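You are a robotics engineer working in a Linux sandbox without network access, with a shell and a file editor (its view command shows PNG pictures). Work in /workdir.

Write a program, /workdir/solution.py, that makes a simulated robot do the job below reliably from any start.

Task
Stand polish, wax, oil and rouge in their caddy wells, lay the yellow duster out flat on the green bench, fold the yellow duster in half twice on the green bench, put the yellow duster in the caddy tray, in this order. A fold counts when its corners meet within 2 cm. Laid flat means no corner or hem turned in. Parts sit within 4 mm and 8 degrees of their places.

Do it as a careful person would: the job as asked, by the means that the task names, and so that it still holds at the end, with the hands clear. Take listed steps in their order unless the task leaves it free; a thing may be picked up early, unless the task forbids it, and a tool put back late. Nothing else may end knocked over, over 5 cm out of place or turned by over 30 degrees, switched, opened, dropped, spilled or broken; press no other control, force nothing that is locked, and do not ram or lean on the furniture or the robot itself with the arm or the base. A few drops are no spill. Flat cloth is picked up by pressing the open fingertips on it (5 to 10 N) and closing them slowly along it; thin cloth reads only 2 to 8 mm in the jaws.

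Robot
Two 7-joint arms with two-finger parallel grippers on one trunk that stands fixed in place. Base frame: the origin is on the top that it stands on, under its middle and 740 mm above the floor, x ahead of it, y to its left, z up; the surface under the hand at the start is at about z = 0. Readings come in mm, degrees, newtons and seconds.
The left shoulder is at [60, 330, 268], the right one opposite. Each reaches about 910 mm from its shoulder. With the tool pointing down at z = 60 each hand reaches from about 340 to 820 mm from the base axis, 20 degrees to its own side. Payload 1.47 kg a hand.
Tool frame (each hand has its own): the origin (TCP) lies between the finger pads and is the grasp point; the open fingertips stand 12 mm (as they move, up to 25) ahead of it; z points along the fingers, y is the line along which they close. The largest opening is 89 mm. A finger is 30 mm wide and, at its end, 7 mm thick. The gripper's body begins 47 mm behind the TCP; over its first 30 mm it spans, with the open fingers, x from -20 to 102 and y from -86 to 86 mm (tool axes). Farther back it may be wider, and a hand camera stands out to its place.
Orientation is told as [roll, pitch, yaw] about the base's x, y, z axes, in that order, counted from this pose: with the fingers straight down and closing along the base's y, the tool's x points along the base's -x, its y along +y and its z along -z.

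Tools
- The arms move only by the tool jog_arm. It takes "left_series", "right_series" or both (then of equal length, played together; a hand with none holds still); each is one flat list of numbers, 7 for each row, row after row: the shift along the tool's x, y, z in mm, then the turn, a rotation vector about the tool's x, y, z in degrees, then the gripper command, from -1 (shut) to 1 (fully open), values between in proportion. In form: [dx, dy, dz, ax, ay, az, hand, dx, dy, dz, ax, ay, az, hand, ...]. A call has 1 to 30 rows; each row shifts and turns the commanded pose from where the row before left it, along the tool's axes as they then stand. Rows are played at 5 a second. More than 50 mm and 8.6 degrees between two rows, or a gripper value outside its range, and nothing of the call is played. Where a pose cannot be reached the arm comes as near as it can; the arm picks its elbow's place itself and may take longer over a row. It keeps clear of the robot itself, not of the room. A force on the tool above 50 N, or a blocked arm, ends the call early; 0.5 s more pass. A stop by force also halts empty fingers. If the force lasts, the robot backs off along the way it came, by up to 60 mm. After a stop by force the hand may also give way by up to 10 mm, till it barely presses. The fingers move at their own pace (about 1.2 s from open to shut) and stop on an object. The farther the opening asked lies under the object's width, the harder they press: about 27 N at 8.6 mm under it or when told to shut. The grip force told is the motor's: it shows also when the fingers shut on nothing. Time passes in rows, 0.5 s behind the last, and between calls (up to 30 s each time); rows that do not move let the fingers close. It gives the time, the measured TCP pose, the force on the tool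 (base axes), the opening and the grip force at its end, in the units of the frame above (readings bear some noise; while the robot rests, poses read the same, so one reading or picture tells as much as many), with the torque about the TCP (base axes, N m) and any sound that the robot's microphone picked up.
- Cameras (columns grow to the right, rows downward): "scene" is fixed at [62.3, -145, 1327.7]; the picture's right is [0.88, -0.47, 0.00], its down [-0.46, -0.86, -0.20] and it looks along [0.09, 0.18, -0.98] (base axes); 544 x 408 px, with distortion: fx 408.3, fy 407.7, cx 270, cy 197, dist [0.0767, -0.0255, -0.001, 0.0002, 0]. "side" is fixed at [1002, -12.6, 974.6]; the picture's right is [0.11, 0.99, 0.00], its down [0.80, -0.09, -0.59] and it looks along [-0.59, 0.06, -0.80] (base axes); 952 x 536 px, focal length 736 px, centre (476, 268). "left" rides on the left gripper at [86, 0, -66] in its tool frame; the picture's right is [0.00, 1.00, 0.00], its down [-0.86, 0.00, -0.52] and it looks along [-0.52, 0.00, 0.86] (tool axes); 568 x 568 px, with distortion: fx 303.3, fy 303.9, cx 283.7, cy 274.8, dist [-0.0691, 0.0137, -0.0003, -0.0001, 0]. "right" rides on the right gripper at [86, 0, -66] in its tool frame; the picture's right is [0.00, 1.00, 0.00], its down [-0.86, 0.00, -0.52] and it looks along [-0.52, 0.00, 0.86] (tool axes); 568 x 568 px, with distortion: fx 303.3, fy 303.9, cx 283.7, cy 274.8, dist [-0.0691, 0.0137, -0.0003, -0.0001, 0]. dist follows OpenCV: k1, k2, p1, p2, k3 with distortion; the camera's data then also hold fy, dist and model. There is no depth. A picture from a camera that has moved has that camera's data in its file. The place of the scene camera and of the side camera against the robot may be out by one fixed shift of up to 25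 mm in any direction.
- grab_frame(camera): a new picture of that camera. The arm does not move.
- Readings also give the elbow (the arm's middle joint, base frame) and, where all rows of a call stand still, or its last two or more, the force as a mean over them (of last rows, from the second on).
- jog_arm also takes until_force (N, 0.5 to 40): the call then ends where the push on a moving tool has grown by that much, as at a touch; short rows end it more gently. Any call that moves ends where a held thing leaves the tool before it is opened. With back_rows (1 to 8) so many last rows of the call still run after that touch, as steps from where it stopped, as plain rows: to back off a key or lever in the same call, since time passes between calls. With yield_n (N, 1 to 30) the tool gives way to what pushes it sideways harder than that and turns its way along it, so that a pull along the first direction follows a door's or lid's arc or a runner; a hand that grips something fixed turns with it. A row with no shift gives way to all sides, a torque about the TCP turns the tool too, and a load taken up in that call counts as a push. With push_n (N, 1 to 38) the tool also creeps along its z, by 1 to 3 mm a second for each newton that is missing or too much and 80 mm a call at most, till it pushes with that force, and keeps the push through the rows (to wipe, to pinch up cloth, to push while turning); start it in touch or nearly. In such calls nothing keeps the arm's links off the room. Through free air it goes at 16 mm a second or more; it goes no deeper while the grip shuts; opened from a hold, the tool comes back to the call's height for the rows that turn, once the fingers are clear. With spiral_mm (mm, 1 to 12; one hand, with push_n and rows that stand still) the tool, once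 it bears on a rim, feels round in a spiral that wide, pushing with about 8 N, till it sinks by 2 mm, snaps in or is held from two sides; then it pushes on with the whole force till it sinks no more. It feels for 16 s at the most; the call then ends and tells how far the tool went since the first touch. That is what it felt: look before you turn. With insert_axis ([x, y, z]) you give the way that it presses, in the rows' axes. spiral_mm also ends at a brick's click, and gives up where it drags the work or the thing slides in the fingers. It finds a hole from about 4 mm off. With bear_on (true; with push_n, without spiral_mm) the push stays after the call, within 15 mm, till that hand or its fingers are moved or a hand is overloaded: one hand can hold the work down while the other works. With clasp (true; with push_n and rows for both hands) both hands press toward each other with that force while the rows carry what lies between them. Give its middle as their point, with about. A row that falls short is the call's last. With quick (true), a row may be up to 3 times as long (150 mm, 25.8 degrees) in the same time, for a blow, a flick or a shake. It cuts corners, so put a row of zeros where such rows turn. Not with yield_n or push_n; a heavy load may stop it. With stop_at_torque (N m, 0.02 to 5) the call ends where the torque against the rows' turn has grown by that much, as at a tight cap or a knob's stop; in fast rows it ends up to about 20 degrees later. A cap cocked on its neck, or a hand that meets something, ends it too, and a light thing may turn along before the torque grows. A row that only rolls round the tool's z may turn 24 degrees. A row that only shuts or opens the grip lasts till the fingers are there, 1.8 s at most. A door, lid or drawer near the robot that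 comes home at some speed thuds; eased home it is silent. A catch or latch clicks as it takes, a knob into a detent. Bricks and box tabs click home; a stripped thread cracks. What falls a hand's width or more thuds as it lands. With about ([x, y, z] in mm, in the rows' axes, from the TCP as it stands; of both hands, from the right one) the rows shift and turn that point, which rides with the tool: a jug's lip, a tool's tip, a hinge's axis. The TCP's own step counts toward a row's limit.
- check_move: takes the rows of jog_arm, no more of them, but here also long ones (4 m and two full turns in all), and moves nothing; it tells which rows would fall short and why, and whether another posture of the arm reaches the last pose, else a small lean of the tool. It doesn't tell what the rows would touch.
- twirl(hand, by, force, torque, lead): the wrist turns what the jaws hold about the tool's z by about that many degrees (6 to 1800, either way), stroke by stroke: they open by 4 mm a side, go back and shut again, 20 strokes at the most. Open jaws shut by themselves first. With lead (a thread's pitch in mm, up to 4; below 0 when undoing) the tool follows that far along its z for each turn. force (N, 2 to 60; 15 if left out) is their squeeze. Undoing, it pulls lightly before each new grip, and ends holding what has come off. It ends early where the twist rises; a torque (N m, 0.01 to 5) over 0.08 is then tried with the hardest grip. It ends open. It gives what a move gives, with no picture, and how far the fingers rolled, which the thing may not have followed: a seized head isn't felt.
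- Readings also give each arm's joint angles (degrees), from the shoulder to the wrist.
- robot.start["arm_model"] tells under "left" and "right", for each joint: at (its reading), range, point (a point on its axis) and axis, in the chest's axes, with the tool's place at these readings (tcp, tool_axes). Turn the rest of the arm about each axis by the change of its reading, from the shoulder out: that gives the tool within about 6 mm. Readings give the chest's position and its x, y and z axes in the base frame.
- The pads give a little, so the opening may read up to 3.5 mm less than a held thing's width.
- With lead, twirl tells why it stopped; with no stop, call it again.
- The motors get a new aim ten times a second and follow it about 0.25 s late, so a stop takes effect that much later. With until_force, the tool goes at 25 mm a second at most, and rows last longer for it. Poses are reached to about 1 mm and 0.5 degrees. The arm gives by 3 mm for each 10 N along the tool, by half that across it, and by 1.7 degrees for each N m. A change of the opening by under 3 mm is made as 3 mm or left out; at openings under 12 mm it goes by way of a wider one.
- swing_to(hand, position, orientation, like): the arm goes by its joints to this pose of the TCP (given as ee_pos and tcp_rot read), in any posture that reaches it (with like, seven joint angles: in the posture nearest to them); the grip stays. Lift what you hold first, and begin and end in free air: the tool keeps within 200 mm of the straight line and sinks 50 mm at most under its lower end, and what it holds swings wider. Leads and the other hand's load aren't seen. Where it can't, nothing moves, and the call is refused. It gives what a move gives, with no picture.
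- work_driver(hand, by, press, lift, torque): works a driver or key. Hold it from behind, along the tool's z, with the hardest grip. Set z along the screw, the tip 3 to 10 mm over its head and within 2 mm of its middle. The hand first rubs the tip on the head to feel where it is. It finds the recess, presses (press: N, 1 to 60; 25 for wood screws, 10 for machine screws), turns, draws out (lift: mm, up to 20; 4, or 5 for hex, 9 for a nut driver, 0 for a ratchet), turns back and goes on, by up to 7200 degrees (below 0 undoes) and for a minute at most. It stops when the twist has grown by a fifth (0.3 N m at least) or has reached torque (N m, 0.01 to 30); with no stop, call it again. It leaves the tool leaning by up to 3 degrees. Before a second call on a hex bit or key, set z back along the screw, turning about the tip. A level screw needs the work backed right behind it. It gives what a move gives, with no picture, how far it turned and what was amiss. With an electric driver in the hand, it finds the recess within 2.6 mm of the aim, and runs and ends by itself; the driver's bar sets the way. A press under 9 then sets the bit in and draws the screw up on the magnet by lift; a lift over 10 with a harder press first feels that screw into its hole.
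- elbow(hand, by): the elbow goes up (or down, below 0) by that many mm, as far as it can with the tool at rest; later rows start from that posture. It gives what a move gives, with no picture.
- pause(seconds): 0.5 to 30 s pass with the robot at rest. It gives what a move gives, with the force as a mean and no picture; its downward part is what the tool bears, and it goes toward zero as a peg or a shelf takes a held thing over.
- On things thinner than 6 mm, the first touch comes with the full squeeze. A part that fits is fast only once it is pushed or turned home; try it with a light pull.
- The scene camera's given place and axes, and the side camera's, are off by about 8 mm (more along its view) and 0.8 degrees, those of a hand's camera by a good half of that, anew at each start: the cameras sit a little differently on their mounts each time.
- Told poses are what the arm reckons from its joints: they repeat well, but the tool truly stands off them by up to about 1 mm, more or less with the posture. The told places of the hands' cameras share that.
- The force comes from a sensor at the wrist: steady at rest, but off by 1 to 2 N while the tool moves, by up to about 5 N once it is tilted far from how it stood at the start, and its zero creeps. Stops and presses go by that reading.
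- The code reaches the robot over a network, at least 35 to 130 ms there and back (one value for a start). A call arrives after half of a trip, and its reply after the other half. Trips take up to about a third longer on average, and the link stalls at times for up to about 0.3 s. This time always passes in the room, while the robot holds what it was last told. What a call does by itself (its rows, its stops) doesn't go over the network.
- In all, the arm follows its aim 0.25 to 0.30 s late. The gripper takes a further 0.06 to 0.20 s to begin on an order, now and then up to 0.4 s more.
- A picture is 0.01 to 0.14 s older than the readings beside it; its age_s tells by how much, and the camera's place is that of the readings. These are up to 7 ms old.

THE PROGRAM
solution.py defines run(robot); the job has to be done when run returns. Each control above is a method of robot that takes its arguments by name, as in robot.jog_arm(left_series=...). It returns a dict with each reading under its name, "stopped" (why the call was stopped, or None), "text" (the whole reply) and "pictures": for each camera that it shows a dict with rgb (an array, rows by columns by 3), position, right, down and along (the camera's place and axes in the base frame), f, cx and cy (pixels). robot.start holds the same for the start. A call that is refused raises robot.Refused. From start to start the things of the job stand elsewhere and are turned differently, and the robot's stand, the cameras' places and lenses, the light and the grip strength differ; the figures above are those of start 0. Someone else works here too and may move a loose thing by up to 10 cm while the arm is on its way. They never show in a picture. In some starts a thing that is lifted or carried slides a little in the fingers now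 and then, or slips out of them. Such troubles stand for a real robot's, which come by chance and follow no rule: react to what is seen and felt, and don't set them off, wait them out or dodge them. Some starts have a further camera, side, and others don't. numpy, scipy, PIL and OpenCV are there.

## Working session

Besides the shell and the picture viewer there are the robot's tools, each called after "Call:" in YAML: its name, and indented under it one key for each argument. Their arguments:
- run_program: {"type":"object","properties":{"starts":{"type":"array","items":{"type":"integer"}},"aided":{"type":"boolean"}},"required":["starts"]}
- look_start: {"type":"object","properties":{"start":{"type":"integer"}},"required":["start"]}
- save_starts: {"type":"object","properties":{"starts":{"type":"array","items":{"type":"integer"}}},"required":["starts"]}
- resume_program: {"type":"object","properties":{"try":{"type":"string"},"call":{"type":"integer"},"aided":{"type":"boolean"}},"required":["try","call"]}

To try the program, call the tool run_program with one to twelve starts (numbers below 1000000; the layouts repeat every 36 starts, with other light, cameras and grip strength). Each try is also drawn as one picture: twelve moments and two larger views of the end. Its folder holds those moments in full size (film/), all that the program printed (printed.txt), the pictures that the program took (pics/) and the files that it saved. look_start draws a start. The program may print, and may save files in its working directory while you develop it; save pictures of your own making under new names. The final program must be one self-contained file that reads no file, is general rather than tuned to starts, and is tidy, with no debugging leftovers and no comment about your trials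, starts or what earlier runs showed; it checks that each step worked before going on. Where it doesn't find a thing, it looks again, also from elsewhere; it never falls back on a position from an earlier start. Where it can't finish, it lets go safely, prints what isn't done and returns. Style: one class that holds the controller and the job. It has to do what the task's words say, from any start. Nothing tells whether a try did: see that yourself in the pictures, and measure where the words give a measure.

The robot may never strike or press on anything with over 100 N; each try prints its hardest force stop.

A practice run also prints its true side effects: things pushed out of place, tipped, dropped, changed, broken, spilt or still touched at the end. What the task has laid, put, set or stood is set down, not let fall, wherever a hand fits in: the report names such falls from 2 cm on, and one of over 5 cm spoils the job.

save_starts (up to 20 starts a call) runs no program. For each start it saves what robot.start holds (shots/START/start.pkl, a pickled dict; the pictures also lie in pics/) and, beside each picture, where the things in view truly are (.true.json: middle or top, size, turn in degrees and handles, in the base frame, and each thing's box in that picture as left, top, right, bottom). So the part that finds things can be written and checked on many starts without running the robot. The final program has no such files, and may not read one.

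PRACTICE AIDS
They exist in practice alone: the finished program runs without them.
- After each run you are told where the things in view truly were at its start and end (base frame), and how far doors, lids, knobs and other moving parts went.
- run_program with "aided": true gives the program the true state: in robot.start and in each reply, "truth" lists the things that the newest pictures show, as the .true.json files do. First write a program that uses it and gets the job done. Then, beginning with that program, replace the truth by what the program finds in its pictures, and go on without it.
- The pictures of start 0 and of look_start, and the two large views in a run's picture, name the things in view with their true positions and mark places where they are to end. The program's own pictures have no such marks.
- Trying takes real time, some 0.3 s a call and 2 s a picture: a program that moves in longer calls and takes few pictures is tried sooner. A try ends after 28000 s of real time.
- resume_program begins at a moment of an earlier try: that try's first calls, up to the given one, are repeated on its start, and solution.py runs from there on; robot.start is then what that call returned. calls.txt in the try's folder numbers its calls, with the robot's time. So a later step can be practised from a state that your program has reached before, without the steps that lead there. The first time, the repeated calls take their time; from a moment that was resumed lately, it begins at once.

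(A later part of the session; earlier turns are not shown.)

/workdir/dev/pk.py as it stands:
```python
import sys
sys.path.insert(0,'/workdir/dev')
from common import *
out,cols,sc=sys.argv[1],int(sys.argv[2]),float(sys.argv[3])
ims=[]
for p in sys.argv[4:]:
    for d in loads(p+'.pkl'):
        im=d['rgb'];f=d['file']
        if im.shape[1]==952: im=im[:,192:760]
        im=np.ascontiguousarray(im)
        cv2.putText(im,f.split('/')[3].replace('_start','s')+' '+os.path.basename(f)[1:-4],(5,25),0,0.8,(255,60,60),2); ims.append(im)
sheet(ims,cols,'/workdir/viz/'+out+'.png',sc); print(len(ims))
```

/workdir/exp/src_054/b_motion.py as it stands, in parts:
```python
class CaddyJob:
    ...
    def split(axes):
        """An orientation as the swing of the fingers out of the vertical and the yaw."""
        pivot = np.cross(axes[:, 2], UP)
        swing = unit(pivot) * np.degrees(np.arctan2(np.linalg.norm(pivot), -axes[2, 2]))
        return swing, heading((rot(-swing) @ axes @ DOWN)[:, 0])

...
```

```bash
cd /workdir; MAX=900 python3 dev/seq.py 041; diff <(sed -n '/def lay_outward/,/def haul_in/p' exp/src_041/e_cloth.py) <(sed -n '/def lay_outward/,/def haul_in/p' src/e_cloth.py)
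```

```text
== 36 bench@91/360r |93:l22 D p6 |105:l32 n56w44 p8/7 s253 |117:l46 n84w44 p8/2 s237 |131:l72 NEARn88w44 p2/2 s215O |147:l77 |155:h100[1,1,8,1] FLAT p3/2 |169:F1(4,9) [[0.7,2.9,6.3,6.4]b3.4w4.1 
    F2[60,10,12] p6/6 [3.2,3.2] H(lift_off stopped in row 2 (left hand): the h) |182:F1(6,9) [[0.1,3.3,-18.6,3.5]b3.3w14.0 H(the duster's corners do not meet) |186:l49 NEARn91w44 p6/3 s226 |199:l29 f104w44 p2/7 s305 |211:l47 n128w52 p3/4 s199 |223:l67 n99w44 p2/2 s293 |236:l70 NEARn98w44 p2/3 s230O |252:l70 |262:h100[1,1,1,1] FLAT p3/2 |276:F1(2,2) [[1.0,2.9,5.8,9.0]b3.6w4.1 
    F2[63,10,12] p5/6 [4.8,6.0] |294:F2(32) [[-8.3,4.1,5.3,12.3]b9.0w6.6 H(ignored the duster's corners do not meet) p4 |319:ST(34) [[-2.1,-1.0,1.1,10.2]b12.1w10.3 H(the duster's corners do not meet) |324:l27 |327:l27 D p4 |342:l23 D p8 |355:l26 n102w44 p9/5 s205
== 37 bench@127/455r |129:l22 D p8 |141:l34 n110w52 p4/6 s308 |155:l45 n39w52 p13/3 s271 |167:l67 LEFTn10w52 p3/3 s262O |181:l43 |189:h82 |197:h85 LEFTn0w52 p4/10 s231O |211:l57 |219:h98[3,5,-10,7] |227:h99[3,6,1,7] FLAT p2/3 |241:F1(3,10) [[1.8,1.9,3.3,4.3]b3.0w5.2 
    F2[60,10,12] p7/6 [6.3,3.3] |259:F2(23) [[-3.3,1.5,4.7,6.2]b4.8w4.4 p6 |284:ST(24) [[-1.8,1.3,2.6,11.6]b7.5w7.0 H(the duster's corners do not meet) |289:l27 |292:l27 D p2 |307:l33 n74w44 p10/4 s364 |322:l53 n125w52 p8/3 s234 |334:l60 n94w44 p3/0 H(r) |346:l62 NEARn91w52 p8/3 s215O |360:l53 |368:h91 |376:h92 LEFTn-5w44 p3/7 s239O |390:l66 |398:h100[1,1,1,10] FLAT p3/3 |411:F1(2,7) [[1.2,1.5,6.0,6.6]b3.7w4.2 
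    F2[63,10,12] p8/6 [4.1,3.3] H(lift_off stopped in row 2 (right hand): the ) |424:F1(3,19) [[0.3,0.5,-1.6,7.4]b7.4w7.6 
    F2[57,10,12] p13/6 [13.3,3.0] H(lift_off stopped in row 2 (right hand): the ) |437:F1(4,19) [[1.
== 38 bench@87/320r |89:l21 D p11 |102:l36 n38w44 p8/3 s184 |115:l67 LEFTn1w44 p8/8 s255O |128:l62 |136:h98[1,1,1,1] |144:h99[1,1,1,1] NEARn90w44 p2/2 s238O |158:l77 |166:h100[5,1,1,1] FLAT p2/2 |179:F1(3,6) [[1.5,2.9,5.0,5.5]b2.9w4.5 
    F2[63,10,12] p6/8 [4.8,7.1] |197:F2(25) [[-4.7,-1.8,7.7,11.2]b8.3w8.2 H(ignored the duster's corners do not meet) p5 |222:ST(23) [[-3.8,-0.3,1.1,7.1]b6.0w5.6 STOWED bench@225/1321r |228:l26 |231:l26 D p7 |246:l37 n84w44 H(the left hand fell short) |253:l37 n70w52 H(the left hand fell short) |260:l37 n57w52 H(the left hand fell short) |267:l37 n85w44 H(the left hand fell short) |274:l37 n93w52 H(the left hand fell short) |281:l37 D p3 H(the right hand fell short) |298:l27 n48w52 H(stopped in row 12 (left hand): the arm was b) |305:l27 n49w44 H(stopped in row 12 (left hand): the arm was b) |312:l27 n48w44 H(stopped in row 12 (left hand): the arm was b) |319:l2
== 41 bench@88/373r |90:l21 D p8 |103:l25 n65w44 p4/7 s265 |116:l45 f53w52 p7/3 s343 |130:l34 f55w44 p6/9 s256 |143:l29 f83w52 p12/8 s258 |155:l30 f87w44 p6/14 s267 |167:l53 n83w52 p7/2 s235 |180:l74 n86w44 p4/2 s230 |193:l61 NEARn81w52 p5/2 s244 |206:l69 NEARn79w44 p10/8 s231 |219:l54 NEARn100w52 p9/6 s210O |233:l39 |242:h76 |251:h90 LEFTn0w44 p7/6 s245O |265:l72 |273:h99[3,1,6,9] LEFTn0w44 p6/2 s247O |287:l72 |295:h100[1,9,2,1] NEARn89w44 p5/2 s242O |308:l74 |316:h100[2,1,8,10] LEFTn1w44 p7/7 H(r) |329:l90 LEFTn7w52 p4/2 s243O |343:l25 |345:l25 |347:l25 H(the duster is nowhere to be seen) |351:l25 |353:l25 |355:l25 H(the duster is nowhere to be seen) |359:l25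 |361:l25 |363:l25 H(the duster is nowhere to be seen) |367:l25 |369:l25 |372:l25 H(the duster is nowhere to be seen) H(the duster would not lie flat)
== 43 bench@148/504r |150:l22 D p7 |163:l30 n78w52 p4/14 s296 |175:l36 f93w52 p6/4 s289 |187:l36 f128w52 p2/4 s212 |200:l61 LEFTn4w44 p2/4 s218O |214:l61 |222:h84 n90w52 p3/3 s291 |237:l59 n78w44 p7/8 s248 |252:l63 NEARn103w52 p3/2 s254O |267:l59 |276:h87 LEFTn6w44 p8/2 H(stopped in row 1 (left hand): the held thing) |290:l86 |299:h89 LEFTn13w44 p3/8 s218O |313:l65 |321:h100[1,6,1,1] FLAT p3/3 |334:F1(2,2) [[2.0,2.1,4.1,4.8]b4.1w5.7 
    F2[63,10,12] p8/7 [7.2,3.2] H(lift_off stopped in row 2 (right hand): the ) |347:F1(1,19) [[0.3,1.7,-7.8,4.1]b5.1w8.8 H(the duster's corners do not meet) |351:l50 NEARn87w52 p5/5 s237 |364:l41 n92w44 p2/3 s306 |376:l49 n122w44 p2/8 s274 |389:l72 NEARn97w52 p6/12 s268O |403:l59 |412:h99[6,-8,1,1] |421:h98[5,1,1,1] LEFTn-1w44 p2/2 s243O
== 45 bench@111/432r |114:l20 D p4 |127:l32 n69w44 p12/3 s372 |142:l41 |150:h49 n34w52 p4/2 s292 |162:l80 NEARn85w44 p1/2 s257O H(stopped in row 6 (left hand): the held thing) |178:l18 D p9 |190:l30 n76w52 p8/11 s179 |202:l29 f101w44 p11/3 s357 |214:l53 f129w44 p3/8 s302 |227:l74 NEARn98w44 p3/7 s249O |243:l58 |252:h90 |262:h91 LEFTn-3w52 p2/2 s249O |276:l72 |284:h100[1,2,9,1] FLAT p2/3 |298:F1(1,7) [[2.2,3.0,3.1,5.9]b3.0w6.0 
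    F2[57,10,12] p6/8 [3.6,2.7] H(lift_off stopped in row 2 (right hand): the ) |311:F1(3,7) [[1.5,1.7,-1.7,0.0]b3.0w6.5 
    F2[60,10,12] p7/12 [6.8,11.6] H(lift_off stopped in row 2 (right hand): the ) |324:F1(1,6) [[2.1,2.9,-27.8,-13.5]b3.7w5.7 H(the duster's corners do not meet) |328:l47 NEARn89w52 p5/3 s242 |341:l46 NEARn81w44 p8/2 s228 |354:l78 NEARn91w52 p2/2 s247O |368:l71 |376:h100[1,2,8,1] FLAT p3/2 |390:F1(5,7) [[3.3,3.5,4.7,9.1]b4.0w5.4 
    F2[60,10,12] p6/6
== 46 bench@215/641r |217:l21 D p7 |230:l41 n104w52 p8/5 s260 |243:l49 LEFTn28w44 p7/2 s270O |257:l63 |265:h98[1,1,1,5] NEARn88w44 p2/2 s242O |281:l72 |289:h98[1,1,6,1] LEFTn0w52 p7/6 H(stopped in row 1 (right hand): the held thin) |302:l94 LEFTn1w52 p2/2 s245O |316:l72 |324:h99[1,2,1,17] FLAT p2/2 |337:F1(2,17) [[0.6,0.7,3.2,7.1]b3.6w5.4 
    F2[57,10,12] p5/5 [3.1,2.1] H(lift_off stopped in row 2 (right hand): the ) |350:F1(2,20) [[1.1,2.1,-25.3,4.2]b4.3w16.1 H(the duster's corners do not meet) |354:l49 NEARn89w52 p7/8 s239 |367:l41 f90w52 p13/9 s305 |379:l48 NEARn98w52 p3/8 s241 |391:l79 NEARn89w44 p2/2 s241O |405:l71 |413:h99[1,2,1,15] FLAT p2/2 |427:F1(1,31) [[-1.1,0.6,5.1,6.6]b3.2w6.1 
    F2[63,10,12] p12/3 [12.2,2.8] H(lift_off stopped in row 2 (right hand): the ) |440:F1(1,30) [[-0.6,1.6,-23.7,-4.5]b3.1w12.7 H(the duster's corners do not meet) |444:l49 NEARn86w52 p4/7 s243
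== 47 bench@106/414r |108:l23 D p6 |121:l41 n101w52 p5/2 s255 |133:l52 f88w52 p12/4 s260 |145:l55 NEARn91w52 p4/3 s208O |160:l53 |169:h87 |177:h88 LEFTn-6w44 p7/5 s243O |191:l65 |199:h99[4,1,1,1] FLAT p6/2 |213:F1(2,5) [[0.2,0.3,4.0,5.9]b3.5w5.6 
    F2[63,10,12] p4/6 [4.3,4.3] H(lift_off stopped in row 2 (right hand): the ) |226:F1(5,16) [[-1.6,3.0,-1.8,0.1]b7.2w6.8 
    F2[63,10,12] p12/7 [11.9,6.4] H(lift_off stopped in row 2 (right hand): the ) |239:F1(2,18) [[-1.3,1.3,-2.5,5.0]b6.8w5.8 
    F2[63,10,12] p13/8 [13.3,7.5] H(lift_off stopped in row 2 (right hand): the ) |252:F1(3,14) [[0.8,1.8,-2.7,3.4]b7.5w6.7 
    F2[63,10,12] p13/7 [12.5,5.2] |271:F2(186) [[-14.3,-7.2,39.5,55.7]b17.0w30.2 H(the duster's corners do not meet) |276:l34 f97w52 p6/11 s195 |289:l25 f108w44 p8/8 s224 |302:l27 f107w44 p6/12 s295 |315:l32 |324:h33 n48w52 p2/8 s159 |337:l33 n154w44 p6/8 s225 |349:l41 |357:h43 n135w
== 49 bench@91/353r |93:l22 D p8 |105:l36 n99w52 p5/2 s266 |118:l57 n93w44 p3/2 s274 |133:l78 n89w44 p2/3 s294 |148:l82 NEARn89w52 p2/2 s245O |164:l73 |172:h100[1,1,2,2] FLAT p2/3 |186:F1(2,3) [[-0.2,2.6,5.3,6.6]b6.9w5.3 
    F2[60,10,12] p10/6 [4.1,3.1] H(lift_off stopped in row 2 (right hand): the ) |199:F1(3,10) [[-0.1,1.8,-3.8,0.3]b5.8w8.5 
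    F2[57,10,12] p7/5 [4.3,3.1] H(lift_off stopped in row 2 (right hand): the ) |212:F1(3,11) [[-1.0,2.7,-8.2,3.7]b5.6w11.3 H(the duster's corners do not meet) |216:l50 NEARn90w44 p8/3 s235 |229:l33 f81w44 p9/2 s302 |241:l41 f88w52 p7/3 s300 |253:l42 f83w44 p13/3 s297 |265:l47 f87w52 p6/4 s304 |278:l40 D p2 |291:l32 n89w44 p8/3 s346 |304:l38 f97w52 p8/8 s313 |317:l35 f105w44 p6/8 H(stopped in row 1 (right hand): the held thin) |330:l35 f103w44 p12/8 s245 |343:l71 n76w44 p3/2 s300
== 50 bench@331/1078r |334:l23 D p7 |347:l33 n116w44 p2/6 s374 |362:l42 f126w52 p2/8 s301 |376:l53 n132w44 p3/8 s365 |391:l50 n66w52 p9/3 s286 |406:l67 |416:h76 NEARn91w52 H(stopped in row 3 (left hand): the held thing) |428:l75 NEARn91w44 H(stopped in row 2 (left hand): the held thing) |440:l75 NEARn90w44 p2/2 s242O |455:l71 |463:h100[6,1,1,1] FLAT p2/2 |477:F1(1,3) [[2.3,2.8,3.9,6.6]b3.7w4.7 
    F2[63,10,12] p6/8 [5.2,7.2] |494:F2(109) [[31.6,31.6,39.0,39.0]binfwinf H(the duster's corners do not meet) |498:l29 f92w52 p3/4 s164 |511:l26 f90w44 p8/4 s222 |523:l46 n104w44 p4/8 s267 |535:l51 n89w52 p3/3 s281
== 51 bench@89/359r |91:l21 D p3 |103:l28 n69w52 p4/4 s308 |115:l46 n61w44 p7/3 s174 |128:l58 n76w44 p3/3 s284 |141:l67 |149:h68 NEARn88w52 p8/5 s250 |164:l61 NEARn90w44 p8/6 s240O |177:l67 |185:h99[1,10,7,1] FLAT p4/3 |198:F1(1,23) [[0.8,1.0,3.4,4.2]b7.6w16.9 H(the duster's corners do not meet) |202:l50 NEARn87w44 p12/8 s242 |215:l46 f88w44 p8/7 s319 |227:l43 f96w52 p3/13 s308 |239:l64 f89w52 p14/4 H(l) |253:l16 D p8 |265:l32 n76w52 p14/4 s342 |278:l48 n135w52 p3/10 s279 |290:l60 NEARn101w44 p7/3 s250O |305:l52 |314:h91 |323:h90 LEFTn7w44 p8/9 s209O |337:l69 |345:h98[1,1,3,1] FLAT p3/2 |358:F1(5,32) [[-1.4,1.9,1.0,2.0]b3.9w5.9 
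    F2[63,10,12] p13/8 [12.9,3.9] H(lift_off stopped in row 2 (left hand): the h) |371:F1(8,30) [[-0.4,1.3,-2.4,1.3]b5.2w5.5 
    F2[57,10,12] p13/7 [12.9,3.6] H(lift_off stopped in row 2 (left hand): the h) |384:F1(12,30) [[0.2,1.3,-2.2,2.0]b7.3w7.0 
    F2[60,10,12] 
== 52 bench@111/389r |113:l23 D p8 |126:l43 n99w52 p2/2 s265 |140:l82 n77w44 p3/2 s267 |155:l64 |163:h72 NEARn88w52 p2/4 s254O |178:l60 |181:l60 |183:l60 H(the duster is nowhere to be seen) |187:l60 |189:l60 |191:l60 H(the duster is nowhere to be seen) |195:l60 |197:l60 |200:l60 H(the duster is nowhere to be seen) |205:l60 |207:l60 |210:l60 H(the duster is nowhere to be seen) |215:l60 |217:l60 |220:l60 H(the duster is nowhere to be seen) H(the duster would not lie flat)
1c1
<     def lay_outward(self, gap, twist, over):
---
>     def lay_outward(self, gap, twist, length=None):
4c4,5
<         With over they do so beyond the bench's edge, where the pinched rim falls open.
---
>         Given the length that it had, they go on toward the bench's edge, beyond which the pinched rim
>         falls open, as far as leaves enough on the bench to hold the rest.
6,8c7,8
<         self.note("stretched", gap, "over", over, [self.opening(h) for h in HANDS])
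<         y = max(self.spot[1], gap / 2 - 252)
<         start, end = (self.spot[0] - 165, self.brink + 22) if over else (self.spot[0] - 195, self.brink - 80)
---
>         y, end = max(self.spot[1], gap / 2 - 252), self.brink - 80
>         start = self.spot[0] - 185
11a12,18
>         seen = None
>         if length:
>             self.mark("trail")
>             seen = self.hem_to_brink(self.picture("scene"), y)
>             end += np.clip(max(seen, length) - SAFE_LENGTH, 0, 100)
>             self.carry([([end, y, 38], 90, gap, 15)], twist)
>         self.note("stretched", gap, "over", bool(length), [self.opening(h) for h in HANDS], "length", length, "seen", seen, "end", end - self.brink)
29c36
<         name, other = sorted(hems, key=worth.get, reverse=True)
---
>         name = max(hems, key=worth.get)
36c43,44
<         self.lay_outward(gap, twist, gap < 330 and length[other] > 205)
---
>         sides = np.linalg.norm(corners - np.roll(corners, -1, 0), axis=1)
>         self.lay_outward(gap, twist, sides[hems[name][1] % 2::2].min() if gap < 330 else None)
```

```bash
cd /workdir; cat > dev/over.py <<'EOF'
import sys,re,ast,glob
import numpy as np
rows=[]
for f in sorted(glob.glob('/workdir/runs/0[34][0-9]_start*/log.txt'))+sorted(glob.glob('/workdir/runs/054_start*/log.txt')):
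    L=open(f).read().splitlines(); pend=None; prev=None
    for l in L:
        if ' stretched ' in l and 'over True' in l: pend=l
        elif ' HITCH ' in l: pend=None
        elif ' TRUE look' in l or ' TRUE hauled' in l:
            m=re.search(r'(\[\[.*\]\]) (\S+) (\S+) max',l); c=np.array(ast.literal_eval(m[1]))
            if pend and 'look' in l:
                c=c[np.argsort(c[:,0])]
                rows.append((f.split('/')[3],597-c[:2,0].mean(),c[2:,2].mean(),c[:,2].min(),prev,float(m[3])))
            pend=None; prev=float(m[3])
rows.sort(key=lambda r:r[1])
print(len(rows))
for r in rows[:45]: print(r)
print(sorted([(int(r[2]),int(r[1])) for r in rows])[:30])
EOF
python3 dev/over.py; grep -n -A6 "^\[329 " runs/041_start41/log.txt | cut -c1-330; sed -n '/^33[0-9] /p;/^34[0-3] /p' runs/041_start41/moves.txt | cut -c1-120
```

```text
87
('041_start41', np.float64(-14.0), np.float64(-738.5), np.int64(-739), 90.0, 25.0)
('041_start52', np.float64(94.0), np.float64(-734.5), np.int64(-739), 72.0, 60.0)
('041_start37', np.float64(106.5), np.float64(-162.5), np.int64(-167), 67.0, 43.0)
('041_start41', np.float64(111.0), np.float64(-194.0), np.int64(-197), 54.0, 39.0)
('041_start51', np.float64(146.0), np.float64(-135.0), np.int64(-175), 60.0, 52.0)
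('054_start75', np.float64(149.5), np.float64(1.0), np.int64(1), 50.0, 37.0)
('041_start43', np.float64(156.0), np.float64(-142.0), np.int64(-152), 72.0, 59.0)
('041_start37', np.float64(157.0), np.float64(-150.5), np.int64(-152), 62.0, 53.0)
('041_start47', np.float64(161.0), np.float64(-136.0), np.int64(-147), 55.0, 53.0)
('041_start45', np.float64(171.5), np.float64(-118.5), np.int64(-127), 74.0, 58.0)
('041_start37', np.float64(174.0), np.float64(-152.5), np.int64(-156), 85.0, 57.0)
('041_start43', np.float64(177.5), np.float64(-99.0), np.int64(-128), 61.0, 61.0)
('054_start76', np.float64(189.0), np.float64(28.5), np.int64(1), 57.0, 54.0)
('041_start46', np.float64(191.0), np.float64(-115.5), np.int64(-128), 49.0, 63.0)
('041_start43', np.float64(196.0), np.float64(-99.0), np.int64(-100), 63.0, 59.0)
('041_start37', np.float64(199.5), np.float64(-120.0), np.int64(-140), 92.0, 66.0)
('041_start38', np.float64(199.5), np.float64(-120.0), np.int64(-158), 67.0, 62.0)
('041_start43', np.float64(201.0), np.float64(-124.0), np.int64(-132), 89.0, 65.0)
('041_start47', np.float64(205.0), np.float64(-124.5), np.int64(-134), 88.0, 65.0)
('054_start81', np.float64(205.5), np.float64(-91.5), np.int64(-97), 76.0, 70.0)
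('054_start94', np.float64(206.5), np.float64(5.0), np.int64(1), 61.0, 70.0)
('041_start51', np.float64(208.5), np.float64(-111.0), np.int64(-134), 61.0, 67.0)
('054_start75', np.float64(209.0), np.float64(-62.0), np.int64(-126), 89.0, 71.0)
('054_start94', np.float64(209.5), np.float64(6.5), np.int64(1), 68.0, 66.0)
('054_start75', np.float64(211.0), np.float64(-108.0), np.int64(-117), 92.0, 65.0)
('054_start94', np.float64(211.5), np.float64(8.5), np.int64(1), 66.0, 64.0)
('054_start78', np.float64(214.0), np.float64(3.0), np.int64(1), 68.0, 57.0)
('041_start36', np.float64(217.5), np.float64(-107.0), np.int64(-116), 70.0, 70.0)
('054_start78', np.float64(218.5), np.float64(3.5), np.int64(1), 76.0, 68.0)
('041_start46', np.float64(219.0), np.float64(-99.0), np.int64(-99), 98.0, 72.0)
('041_start51', np.float64(222.5), np.float64(-89.0), np.int64(-95), 90.0, 69.0)
('054_start74', np.float64(223.5), np.float64(7.5), np.int64(1), 74.0, 65.0)
('054_start94', np.float64(223.5), np.float64(6.5), np.int64(1), 72.0, 66.0)
('041_start41', np.float64(225.0), np.float64(-96.0), np.int64(-97), 99.0, 72.0)
('054_start94', np.float64(225.5), np.float64(4.5), np.int64(1), 66.0, 67.0)
('054_start76', np.float64(226.5), np.float64(16.0), np.int64(1), 54.0, 54.0)
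('054_start76', np.float64(228.0), np.float64(3.0), np.int64(1), 75.0, 70.0)
('054_start76', np.float64(228.0), np.float64(6.5), np.int64(1), 72.0, 68.0)
('041_start41', np.float64(228.5), np.float64(-96.5), np.int64(-98), 90.0, 72.0)
('041_start41', np.float64(228.5), np.float64(-92.0), np.int64(-95), 100.0, 74.0)
('054_start73', np.float64(228.5), np.float64(7.5), np.int64(1), 59.0, 54.0)
('041_start50', np.float64(229.0), np.float64(-98.5), np.int64(-99), 75.0, 71.0)
('054_start79', np.float64(229.0), np.float64(-89.0), np.int64(-97), 82.0, 63.0)
('041_start45', np.float64(230.0), np.float64(-99.0), np.int64(-99), 91.0, 72.0)
('041_start46', np.float64(230.0), np.float64(-91.5), np.int64(-95), 94.0, 72.0)
[(-738, -14), (-734, 94), (-194, 111), (-162, 106), (-152, 174), (-150, 157), (-142, 156), (-136, 161), (-135, 146), (-124, 201), (-124, 205), (-120, 199), (-120, 199), (-118, 171), (-115, 191), (-111, 208), (-108, 211), (-107, 217), (-99, 177), (-99, 196), (-99, 219), (-99, 230), (-99, 230), (-98, 229), (-98, 231), (-96, 225), (-96, 228), (-92, 228), (-91, 205), (-91, 230)]
178:[329 839s 2823r] TRUE look [[257, -276, 2], [585, -267, 1], [580, 47, 1], [268, 23, 6]] 33.0 90.0 max 456.8
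179:[329 839s 2823r] flat? [[257.7, -275.1], [593.7, -272.2], [590.2, 35.2], [259.2, -5.9]] [269.2, 336.0, 307.4, 333.6] blunt 12.0 wavy 22.2 cover 91.6
180:[329 839s 2823r] pair left {'left': [550.0, 2.0], 'right': [306.3, -28.3]} {'left': 180, 'right': 180} width 52.0 {'left': 333.6, 'near': 269.2} {'left': 311.1, 'near': 245.4}
181-[335 856s 2863r] pinched [['left', [552.3, 0.8, 26.2], [-1.3, 1.3, 8.9], 3.6], ['right', [307.3, -27.5, 26.1], [0.8, -2.4, 8.6], 2.4]]
182-[336 856s 2867r] lifted [3.6, 2.4]
183-[338 862s 2885r] stretched 243.9 over True [3.6, 2.4]
184-[343 876s 2938r] TRUE look [[640, -426, -738], [611, -204, -704], [611, -19, -739], [642, -322, -739]] -697.0 25.0 max 408.0
185-[345 879s 2941r] TRUE look [[640, -426, -738], [611, -204, -704], [611, -19, -739], [642, -322, -739]] -697.0 25.0 max 408.0
186-[347 882s 2945r] TRUE look [[640, -426, -738], [611, -204, -704], [611, -19, -739], [642, -322, -739]] -697.0 25.0 max 408.0
330 843.0 jog_arm None ([550.6, -0.8, 131.1], [24.3, 28.8, 11.6, 94.9, -6.4, 56.5, 45.2], [226.0, 244.1, 499.9], 52.5, [
331 843.9 elbow None ([550.6, -0.8, 131.1], [24.3, 28.8, 11.6, 94.9, -6.4, 56.5, 45.1], [226.0, 244.1, 499.9], 52.5, [-1
332 845.3 jog_arm None ([550.1, 1.9, 48.3], [24.9, 35.8, 10.3, 98.7, -8.0, 46.0, 45.9], [248.9, 232.1, 476.0], 52.5, [-1
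333 847.9 jog_arm None ([550.1, 2.1, 25.8], [25.2, 38.1, 9.8, 98.9, -8.4, 43.3, 46.2], [256.8, 228.0, 466.9], 52.5, [-1.
334 850.1 jog_arm None ([552.5, 0.6, 23.1], [25.3, 38.7, 9.7, 98.4, -8.5, 42.9, 46.2], [257.8, 226.2, 464.0], 53.7, [-1.
335 855.7 jog_arm None ([552.3, 0.8, 26.2], [25.4, 38.4, 9.6, 98.3, -8.5, 43.4, 46.3], [257.0, 227.2, 464.9], 3.6, [-1.3
336 856.5 jog_arm None ([549.2, 2.0, 52.6], [25.1, 35.3, 10.1, 98.4, -7.7, 47.0, 45.9], [248.2, 231.8, 477.2], 3.6, [-1.
337 860.2 jog_arm None ([386.3, -13.1, 371.5], [36.4, -0.7, 10.0, 94.3, 0.0, 86.0, 136.1], [92.9, 293.9, 561.9], 3.6, [-
338 861.5 jog_arm stopped in row 4 (left hand): the force on the tool changed by as much as was asked; the commanded pos
339 868.2 jog_arm None ([600.4, -6.8, 46.5], [33.6, 37.6, -0.1, 99.1, -15.6, 32.0, 136.1], [244.0, 208.2, 468.0], 3.6, [
340 869.2 jog_arm None ([617.9, -6.5, 37.4], [32.8, 41.0, -0.1, 94.9, -15.1, 32.6, 134.7], [255.0, 205.1, 454.9], 3.6, [
341 872.2 jog_arm None ([616.6, -8.6, 149.9], [32.8, 30.5, 0.9, 92.3, -12.4, 45.3, 131.3], [223.0, 224.0, 494.1], 36.0, 
342 876.3 jog_arm None ([332.9, -45.4, 479.3], [37.8, -10.7, 15.5, 91.1, -0.6, 83.7, 54.4], [48.0, 322.2, 564.8], 88.8, 
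```

```bash
cd /workdir; for s in 72 74 86; do echo == $s; sed -n '/TRUE fold1/,/CYCLE/p' runs/054_start$s/log.txt | cut -c1-260 | head -24; done; python3 dev/pk.py n2 5 0.55 '054_start72/p2[89]*' '054_start74/p20*' '054_start74/p21[0-6]*'
```

```text
== 72
[269 603s 2030r] TRUE fold1 [[567, 84, 6], [569, 81, 8], [563, -252, 4], [563, -248, 2]] 11.0 49.0 max 336.0
[269 603s 2030r] folded [[396.2, -249.0], [561.2, -253.2], [568.4, 84.0], [400.9, 87.7]] excess [0.0, 2.5, 6.7, 7.3] blunt 3.0 wavy 5.9 rough 3.0999999046325684
[276 620s 2086r] AGAIN lift_off stopped in row 2 (left hand): the held thing left the tool; the commanded pose is now the measured one
[280 625s 2096r] TRUE turned [[306, 85, 6], [309, 87, 7], [614, 88, -34], [614, 85, -33]] 9.0 49.0 max 310.6
[280 625s 2096r] turned [[305.1, -78.9], [605.2, -76.6], [605.7, 89.3], [305.3, 87.5]] 3.9 2.8
[283 638s 2121r] snap under [[306, 85, 6], [309, 87, 8], [640, 81, 22], [617, 73, -26]] 38.0 0.5
[284 640s 2131r] pinched [['left', [627.7, 72.2, 14.4], [1.9, -2.6, -1.0], 2.1], ['right', [628.1, -63.5, 15.4], [0.6, 3.1, -0.3], 2.1]]
[285 640s 2133r] snap clamped [[306, 85, 6], [309, 87, 8], [642, 80, 20], [620, 73, -28]] 32.0 0.5
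[285 640s 2133r] F2 [[50, 70], 12, [2, 5], 17]
[287 644s 2156r] snap over [[306, 85, 7], [309, 87, 8], [475, 66, 139], [590, -3, 10]] 139.0 0.4
[289 647s 2174r] snap laid [[303, 86, 7], [306, 87, 8], [330, 62, 57], [489, -19, 29]] 57.0 0.3
[290 647s 2175r] snap laid [[303, 86, 7], [306, 87, 8], [330, 62, 57], [489, -19, 30]] 57.0 0.3
[296 658s 2202r] TRUE fold2 [[303, 87, 4], [305, 89, 5], [299, 89, 7], [485, -19, 31]] 31.0 28.0 max 216.4
[296 658s 2202r] folded [[304.7, -77.2], [448.5, -71.5], [485.3, 90.9], [301.3, 91.5]] excess [-21.0, 1.5, 3.8, 19.0] blunt 3.6 wavy 30.8 rough 22.299999237060547
[296 658s 2202r] CYCLE HITCH the duster's corners do not meet
== 74
[189 420s 1228r] TRUE fold1 [[571, -252, 3], [570, 85, 3], [570, 87, 1], [570, -248, 1]] 8.0 51.0 max 339.0
[189 420s 1228r] folded [[404.7, -248.4], [572.3, -250.0], [570.3, 86.1], [403.2, 84.7]] excess [2.0, 2.6, 3.1, 6.1] blunt 3.6 wavy 5.3 rough 3.0
[200 443s 1319r] TRUE turned [[623, 88, -34], [310, 86, 3], [307, 86, 1], [617, 86, -35]] 8.0 48.0 max 317.9
[200 443s 1319r] turned [[309.3, -78.3], [606.2, -75.5], [607.7, 92.5], [310.4, 87.4]] 5.0 4.3
[203 455s 1351r] snap under [[641, 82, 24], [310, 86, 3], [307, 86, 1], [624, 67, 13]] 34.0 0.5
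[204 458s 1366r] pinched [['left', [629.0, 68.2, 15.4], [-0.3, -3.6, 2.1], 2.6], ['right', [629.6, -65.3, 15.0], [0.8, 3.1, 0.9], 11.6]]
[205 458s 1368r] snap clamped [[641, 81, 24], [310, 86, 3], [307, 86, 1], [625, 66, 13]] 24.0 0.5
[205 458s 1368r] F2 [[50, 70], 12, [2, 5], 17]
[207 462s 1394r] snap over [[482, 70, 135], [297, 85, 3], [294, 86, 1], [481, 60, 114]] 135.0 0.3
[209 464s 1414r] snap laid [[343, 66, 61], [290, 84, 3], [287, 84, 1], [345, 59, 39]] 61.0 0.3
[210 464s 1415r] snap laid [[343, 66, 61], [290, 84, 3], [287, 84, 1], [345, 59, 39]] 61.0 0.3
[216 475s 1442r] TRUE fold2 [[299, 80, 4], [290, 84, 3], [288, 84, 1], [316, 68, 16]] 20.0 26.0 max 35.6
[216 475s 1442r] folded [[299.0, -81.5], [464.9, -69.9], [455.2, 103.2], [290.8, 84.2]] excess [0.4, 0.9, 1.3, 8.4] blunt 3.3 wavy 3.5 rough 12.600000381469727
[222 485s 1459r] caddy [400.2, 352.3, 0.1] [-1.5, 2.2, 2.1, 0.1, -0.1, 0.2] 82.7
[230 500s 1511r] snap slid [[624, 44, -16], [618, 53, -27], [609, 55, -31], [623, 27, 3]] 19.0 0.2
[234 513s 1539r] snap under [[631, 39, 21], [635, 48, 21], [602, 49, 14], [619, 21, 24]] 24.0 0.3
[235 516s 1549r] pinched [['left', [630.3, 35.5, 16.6], [0.1, -1.3, 4.5], 5.0]]
[236 516s 1551r] snap clamped [[633, 42, 21], [637, 49, 23], [604, 49, 18], [621, 27, 13]] 23.0 0.2
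[239 525s 1615r] snap hung [[363, 427, 292], [365, 426, 300], [382, 440, 278], [362, 428, 270]] 300.0 0.1
[240 525s 1617r] snap hung [[363, 427, 292], [365, 426, 300], [382, 440, 278], [362, 428, 270]] 300.0 0.1
[242 530s 1652r] snap laid [[482, 299, 61], [486, 295, 68], [498, 315, 47], [476, 305, 41]] 68.0 0.2
[247 540s 1678r] TRUE stowed [[501, 274, 21], [506, 263, 15], [513, 290, 15], [486, 290, 31]] 38.0 27.0 max 37.2
[247 540s 1678r] folded [[347.5, 282.7], [508.7, 265.9], [534.6, 422.4], [360.7, 451.6]] excess [-6.4, -3.0, 4.4, 11.3] blunt 4.7 wavy 11.0 rough 14.199999809265137
[247 540s 1678r] CYCLE HITCH the duster's corners do not meet
== 86
[223 510s 1568r] TRUE fold1 [[570, -300, 1], [570, 37, 1], [570, 38, 3], [569, -298, 3]] 8.0 51.0 max 338.0
[223 510s 1569r] folded [[403.0, -299.5], [568.3, -299.4], [568.7, 37.4], [402.2, 37.0]] excess [0.3, 1.5, 6.5, 6.8] blunt 3.4 wavy 4.5 rough 3.4000000953674316
[230 527s 1635r] AGAIN lift_off stopped in row 2 (right hand): the held thing left the tool; the commanded pose is now the measured one
[234 532s 1645r] TRUE turned [[615, 36, -38], [308, 36, 1], [308, 36, 3], [624, 34, -32]] 6.0 48.0 max 317.9
[234 532s 1645r] turned [[308.6, -131.6], [604.3, -130.1], [607.9, 35.7], [307.5, 34.7]] 3.9 3.0
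[237 543s 1677r] snap under [[638, 27, 20], [308, 36, 1], [308, 36, 3], [641, 28, 22]] 36.0 0.5
[238 546s 1689r] pinched [['left', [629.3, 21.8, 15.2], [0.2, -1.9, 0.5], 2.9], ['right', [628.4, -114.1, 14.3], [0.2, 2.3, 0.0], 2.9]]
[239 546s 1691r] snap clamped [[640, 29, 19], [308, 36, 1], [308, 36, 3], [642, 30, 22]] 22.0 0.5
[239 546s 1691r] F2 [[50, 70], 12, [2, 5], 17]
[241 549s 1716r] snap over [[477, 13, 136], [308, 36, 1], [308, 36, 3], [477, 16, 136]] 136.0 0.3
[243 552s 1736r] snap laid [[335, 8, 57], [297, 33, 1], [296, 33, 3], [336, 12, 58]] 58.0 0.3
[244 552s 1738r] snap laid [[335, 8, 57], [297, 33, 1], [296, 33, 3], [336, 12, 58]] 58.0 0.3
[250 562s 1766r] TRUE fold2 [[300, 30, 9], [297, 33, 1], [296, 33, 3], [296, 31, 6]] 17.0 26.0 max 9.1
[250 562s 1766r] folded [[307.0, -133.6], [470.9, -123.2], [460.5, 49.1], [296.5, 32.2]] excess [-0.8, -0.1, 1.1, 7.7] blunt 3.8 wavy 3.1 rough 3.799999952316284
[256 572s 1784r] caddy [400.6, 300.5, -0.1] [-0.2, -1.7, -14.0, -0.3, -0.3, 0.7] 89.2
[264 587s 1845r] snap slid [[622, -6, -22], [603, -3, -33], [611, -1, -31], [619, -2, -25]] 17.0 0.2
[267 600s 1876r] snap under [[631, -5, 24], [610, -3, -7], [629, -2, 21], [630, -2, 24]] 24.0 0.2
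[268 602s 1889r] pinched [['left', [629.1, -14.9, 14.7], [0.7, 0.0, 0.8], 4.3]]
[269 602s 1890r] snap clamped [[632, -3, 22], [605, -1, -5], [630, -1, 20], [632, 0, 22]] 28.0 0.2
[272 612s 1961r] snap hung [[367, 379, 296], [391, 384, 267], [367, 376, 298], [368, 378, 300]] 300.0 0.1
[273 612s 1963r] snap hung [[367, 379, 296], [391, 384, 267], [367, 376, 298], [368, 378, 300]] 300.0 0.1
[275 617s 2002r] snap laid [[487, 252, 64], [503, 265, 32], [487, 248, 64], [489, 250, 66]] 66.0 0.2
[282 629s 2030r] TRUE stowed [[503, 237, 44], [505, 239, 15], [507, 230, 30], [506, 234, 44]] 44.0 25.0 max 29.4
[282 629s 2030r] folded [[356.7, 220.7], [509.1, 228.2], [514.0, 392.9], [349.9, 390.6]] excess [-12.5, -0.8, -0.3, 5.1] blunt 4.0 wavy 6.3 rough 8.199999809265137
16
```

View /workdir/viz/n2.png

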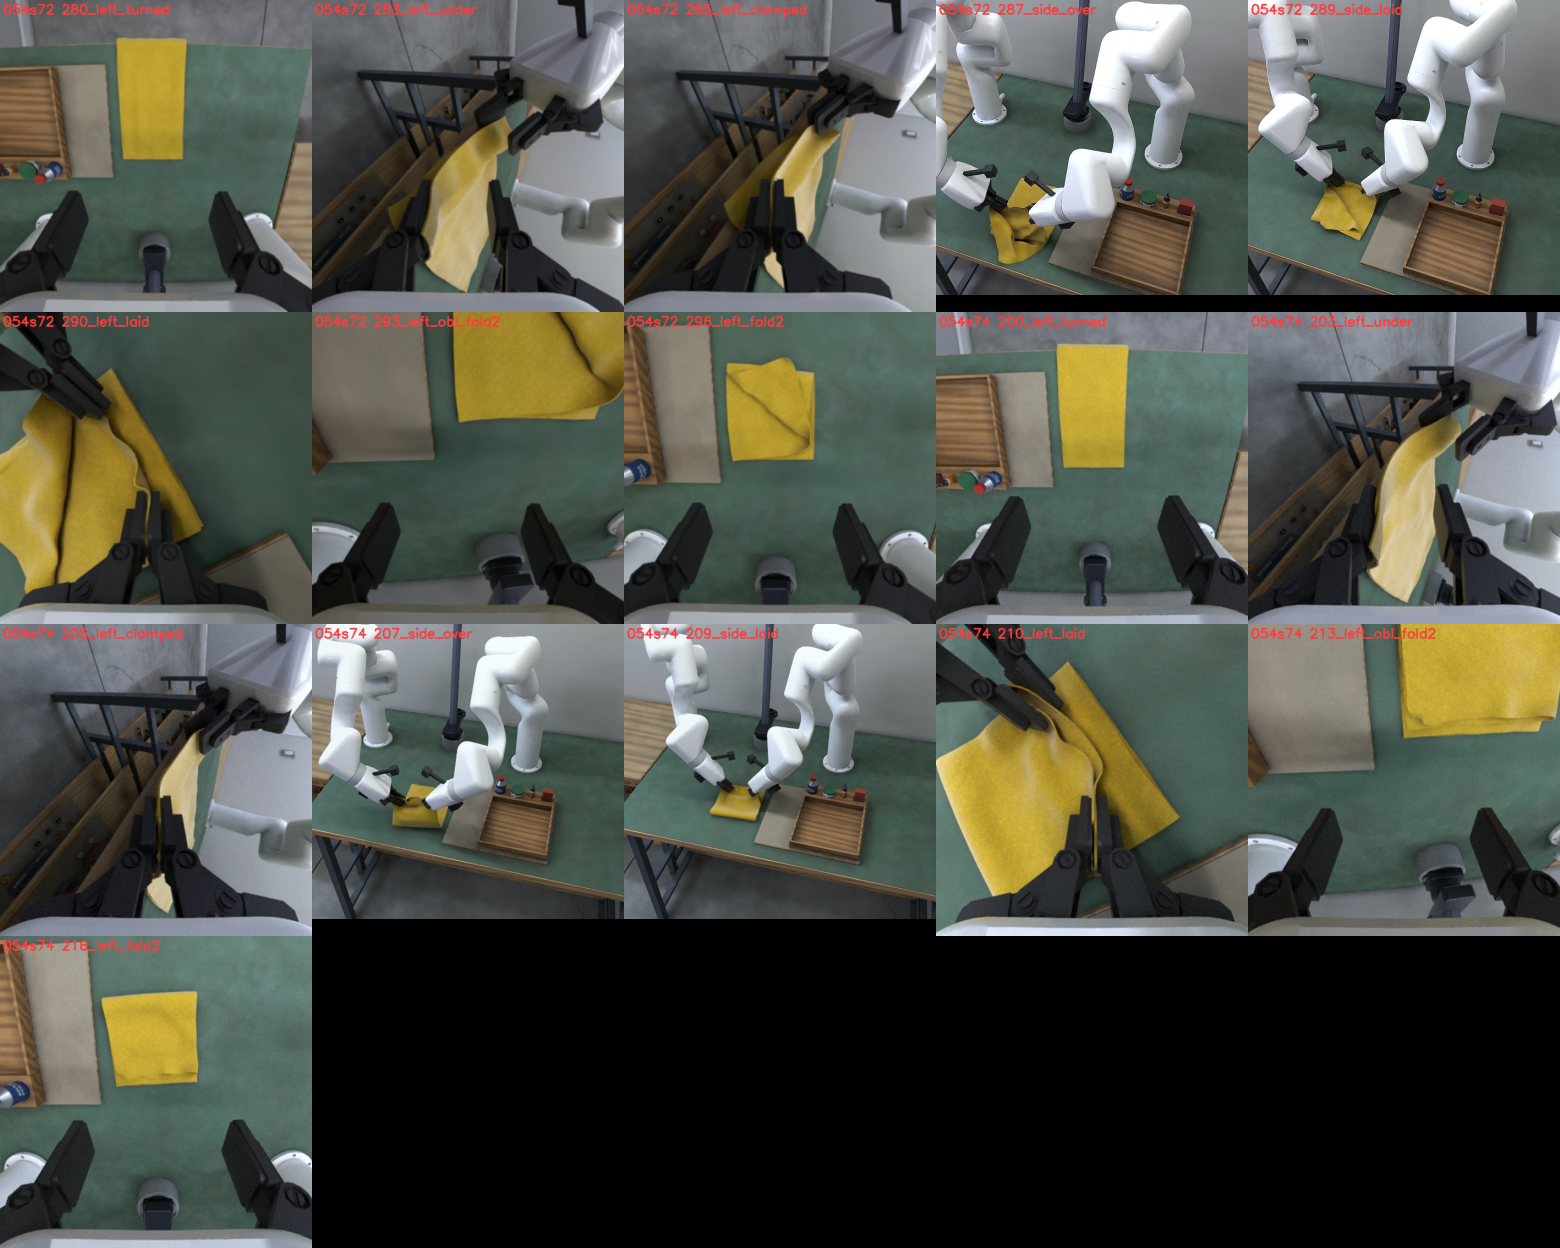

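```bash
cd /workdir; python3 dev/pk.py n2 4 0.7 '054_start86/p24[4-9]*' '054_start86/p250*' '054_start86/p26[4-9]*'  '054_start86/p27*' '054_start86/p28[0-2]*'; grep -h "seen" runs/054_start*/log.txt | grep True | sed 's/.*seen //' | cut -d' ' -f1 | sort -n | tr '\n' ' '
```

```text
11
0.0 0.0 0.0 0.0 146.0 163.0 191.5 218.5 223.5 237.0 245.0 247.0 249.0 250.0 252.0 252.0 254.0 255.0 259.0 261.0 261.0 262.0 265.0 265.0 269.0 270.0 270.0 271.0 271.5 272.0 273.0 274.0 276.0 279.0 281.0 285.0 285.0 286.0 287.0 289.0 289.0 297.0 303.0 303.0 303.0 306.0 306.0 306.0 307.0 307.0 307.0 308.0 309.0 309.5 311.0 315.0 315.0 317.0 319.0 321.0 341.0 
```

View /workdir/viz/n2.png

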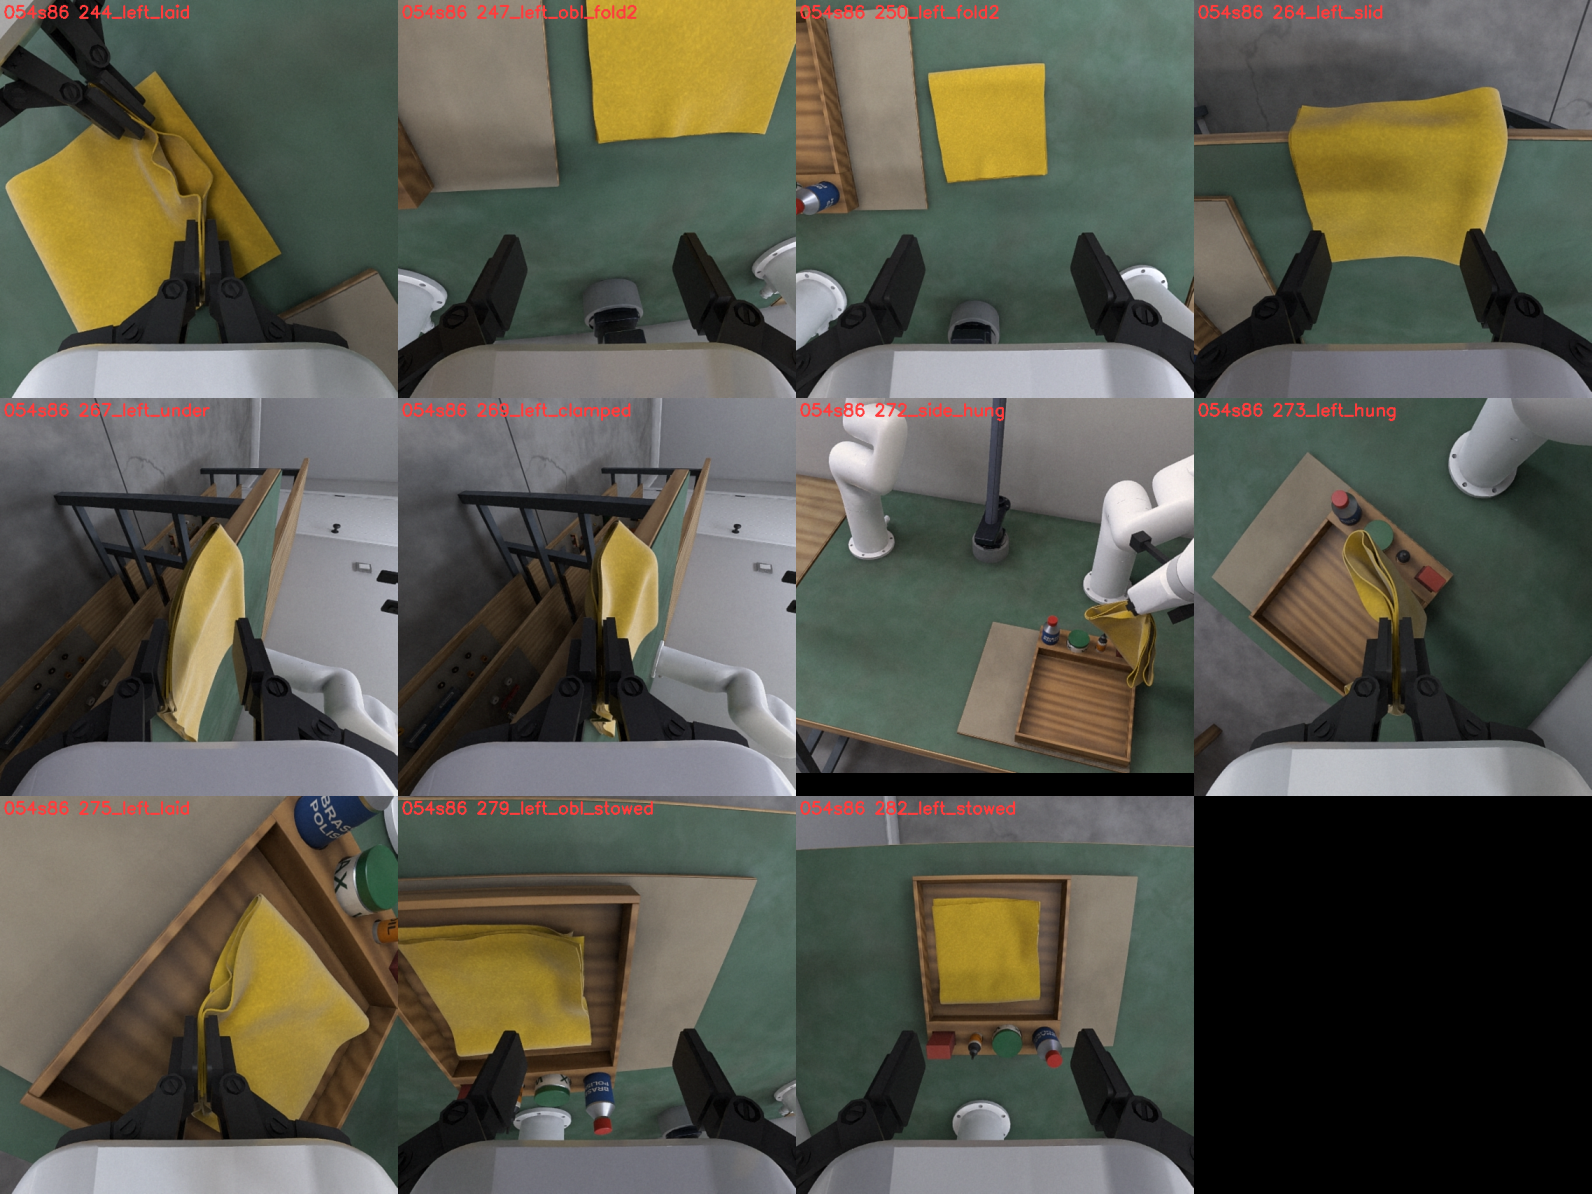

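```bash
cd /workdir; grep "seen 0.0" runs/054_start*/log.txt | cut -c1-150; python3 dev/pk.py n2 3 0.9 '054_start80/p2[3-6]*trail*' '054_start73/p18*trail*' '054_start76/p1[5-7]*trail*'; sed -n '/def fill_wells/,$p' src/d_parts.py; grep -n "def look_from" -A14 src/*.py | cut -d- -f3- | head -20
```

```text
runs/054_start73/log.txt:[183 426s 1193r] stretched 193.6 over True [2.4, 2.4] length 216.3 seen 0.0 end -80.0
runs/054_start73/log.txt:[199 466s 1397r] stretched 221.2 over True [3.6, 2.4] length 229.6 seen 0.0 end -80.0
runs/054_start73/log.txt:[244 582s 1943r] stretched 204.8 over True [2.9, 2.4] length 208.3 seen 0.0 end -80.0
runs/054_start73/log.txt:[304 737s 2611r] stretched 239.4 over True [2.4, 2.4] length 264.1 seen 0.0 end -50.9
6
    def fill_wells(self):
        """Stand the parts in their wells, in order; returns those that are not there in the end."""
        tries = dict.fromkeys(PARTS, 0)
        while True:
            hopeful = [name for name in PARTS if tries[name] < 12]
            poses = self.poses = self.find_parts(hopeful)
            missing = [name for name in PARTS if not self.in_well(name, poses.get(name))]
            name = next((name for name in missing if name in hopeful), None)
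            if name is None:
                return missing
            tries[name] += 1
            if name not in poses:
                tries[name] += 4
                continue
            try:
                hold = self.take(name, poses)
                if hold[1] == 0 and hold[2] == PARTS[name]["width"]:
                    self.seat(name, poses, hold)
                else:
                    self.set_in_tray(name, poses, hold)
            except Hitch as hitch:
                self.note("HITCH", hitch)
                self.persist(self.back_off)

src/d_parts.py:14:    def look_from(self, eye, target, yaw):
        point, axes = self.viewpoint(eye, target, yaw)
        self.move({"left": [(self.off_wall("left", point, axes), axes, OPEN)], "right": [self.park("right")]})
        self.straighten("left")
        return self.picture()

    def survey(self, wide=False):
        """Pictures of the bench from three sides, or more; finds the caddy in them."""
        self.mark("survey")
        stands = [([400, -60, 420], [380, 180, 30], 90), ([560, 230, 410], [370, 190, 30], 180), ([400, 420, 420], [390, 200, 30], 270)]
        if wide:
            stands += [([380, 260, 520], [380, 400, 30], 90), ([380, 120, 480], [380, -60, 30], 270), ([350, 150, 480], [420, 120, 30], 30)]
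        views = [self.look_from(*stand) for stand in stands]
        for guess in (self.caddy, *map(self.find_caddy, views)):
            if guess is None:
```

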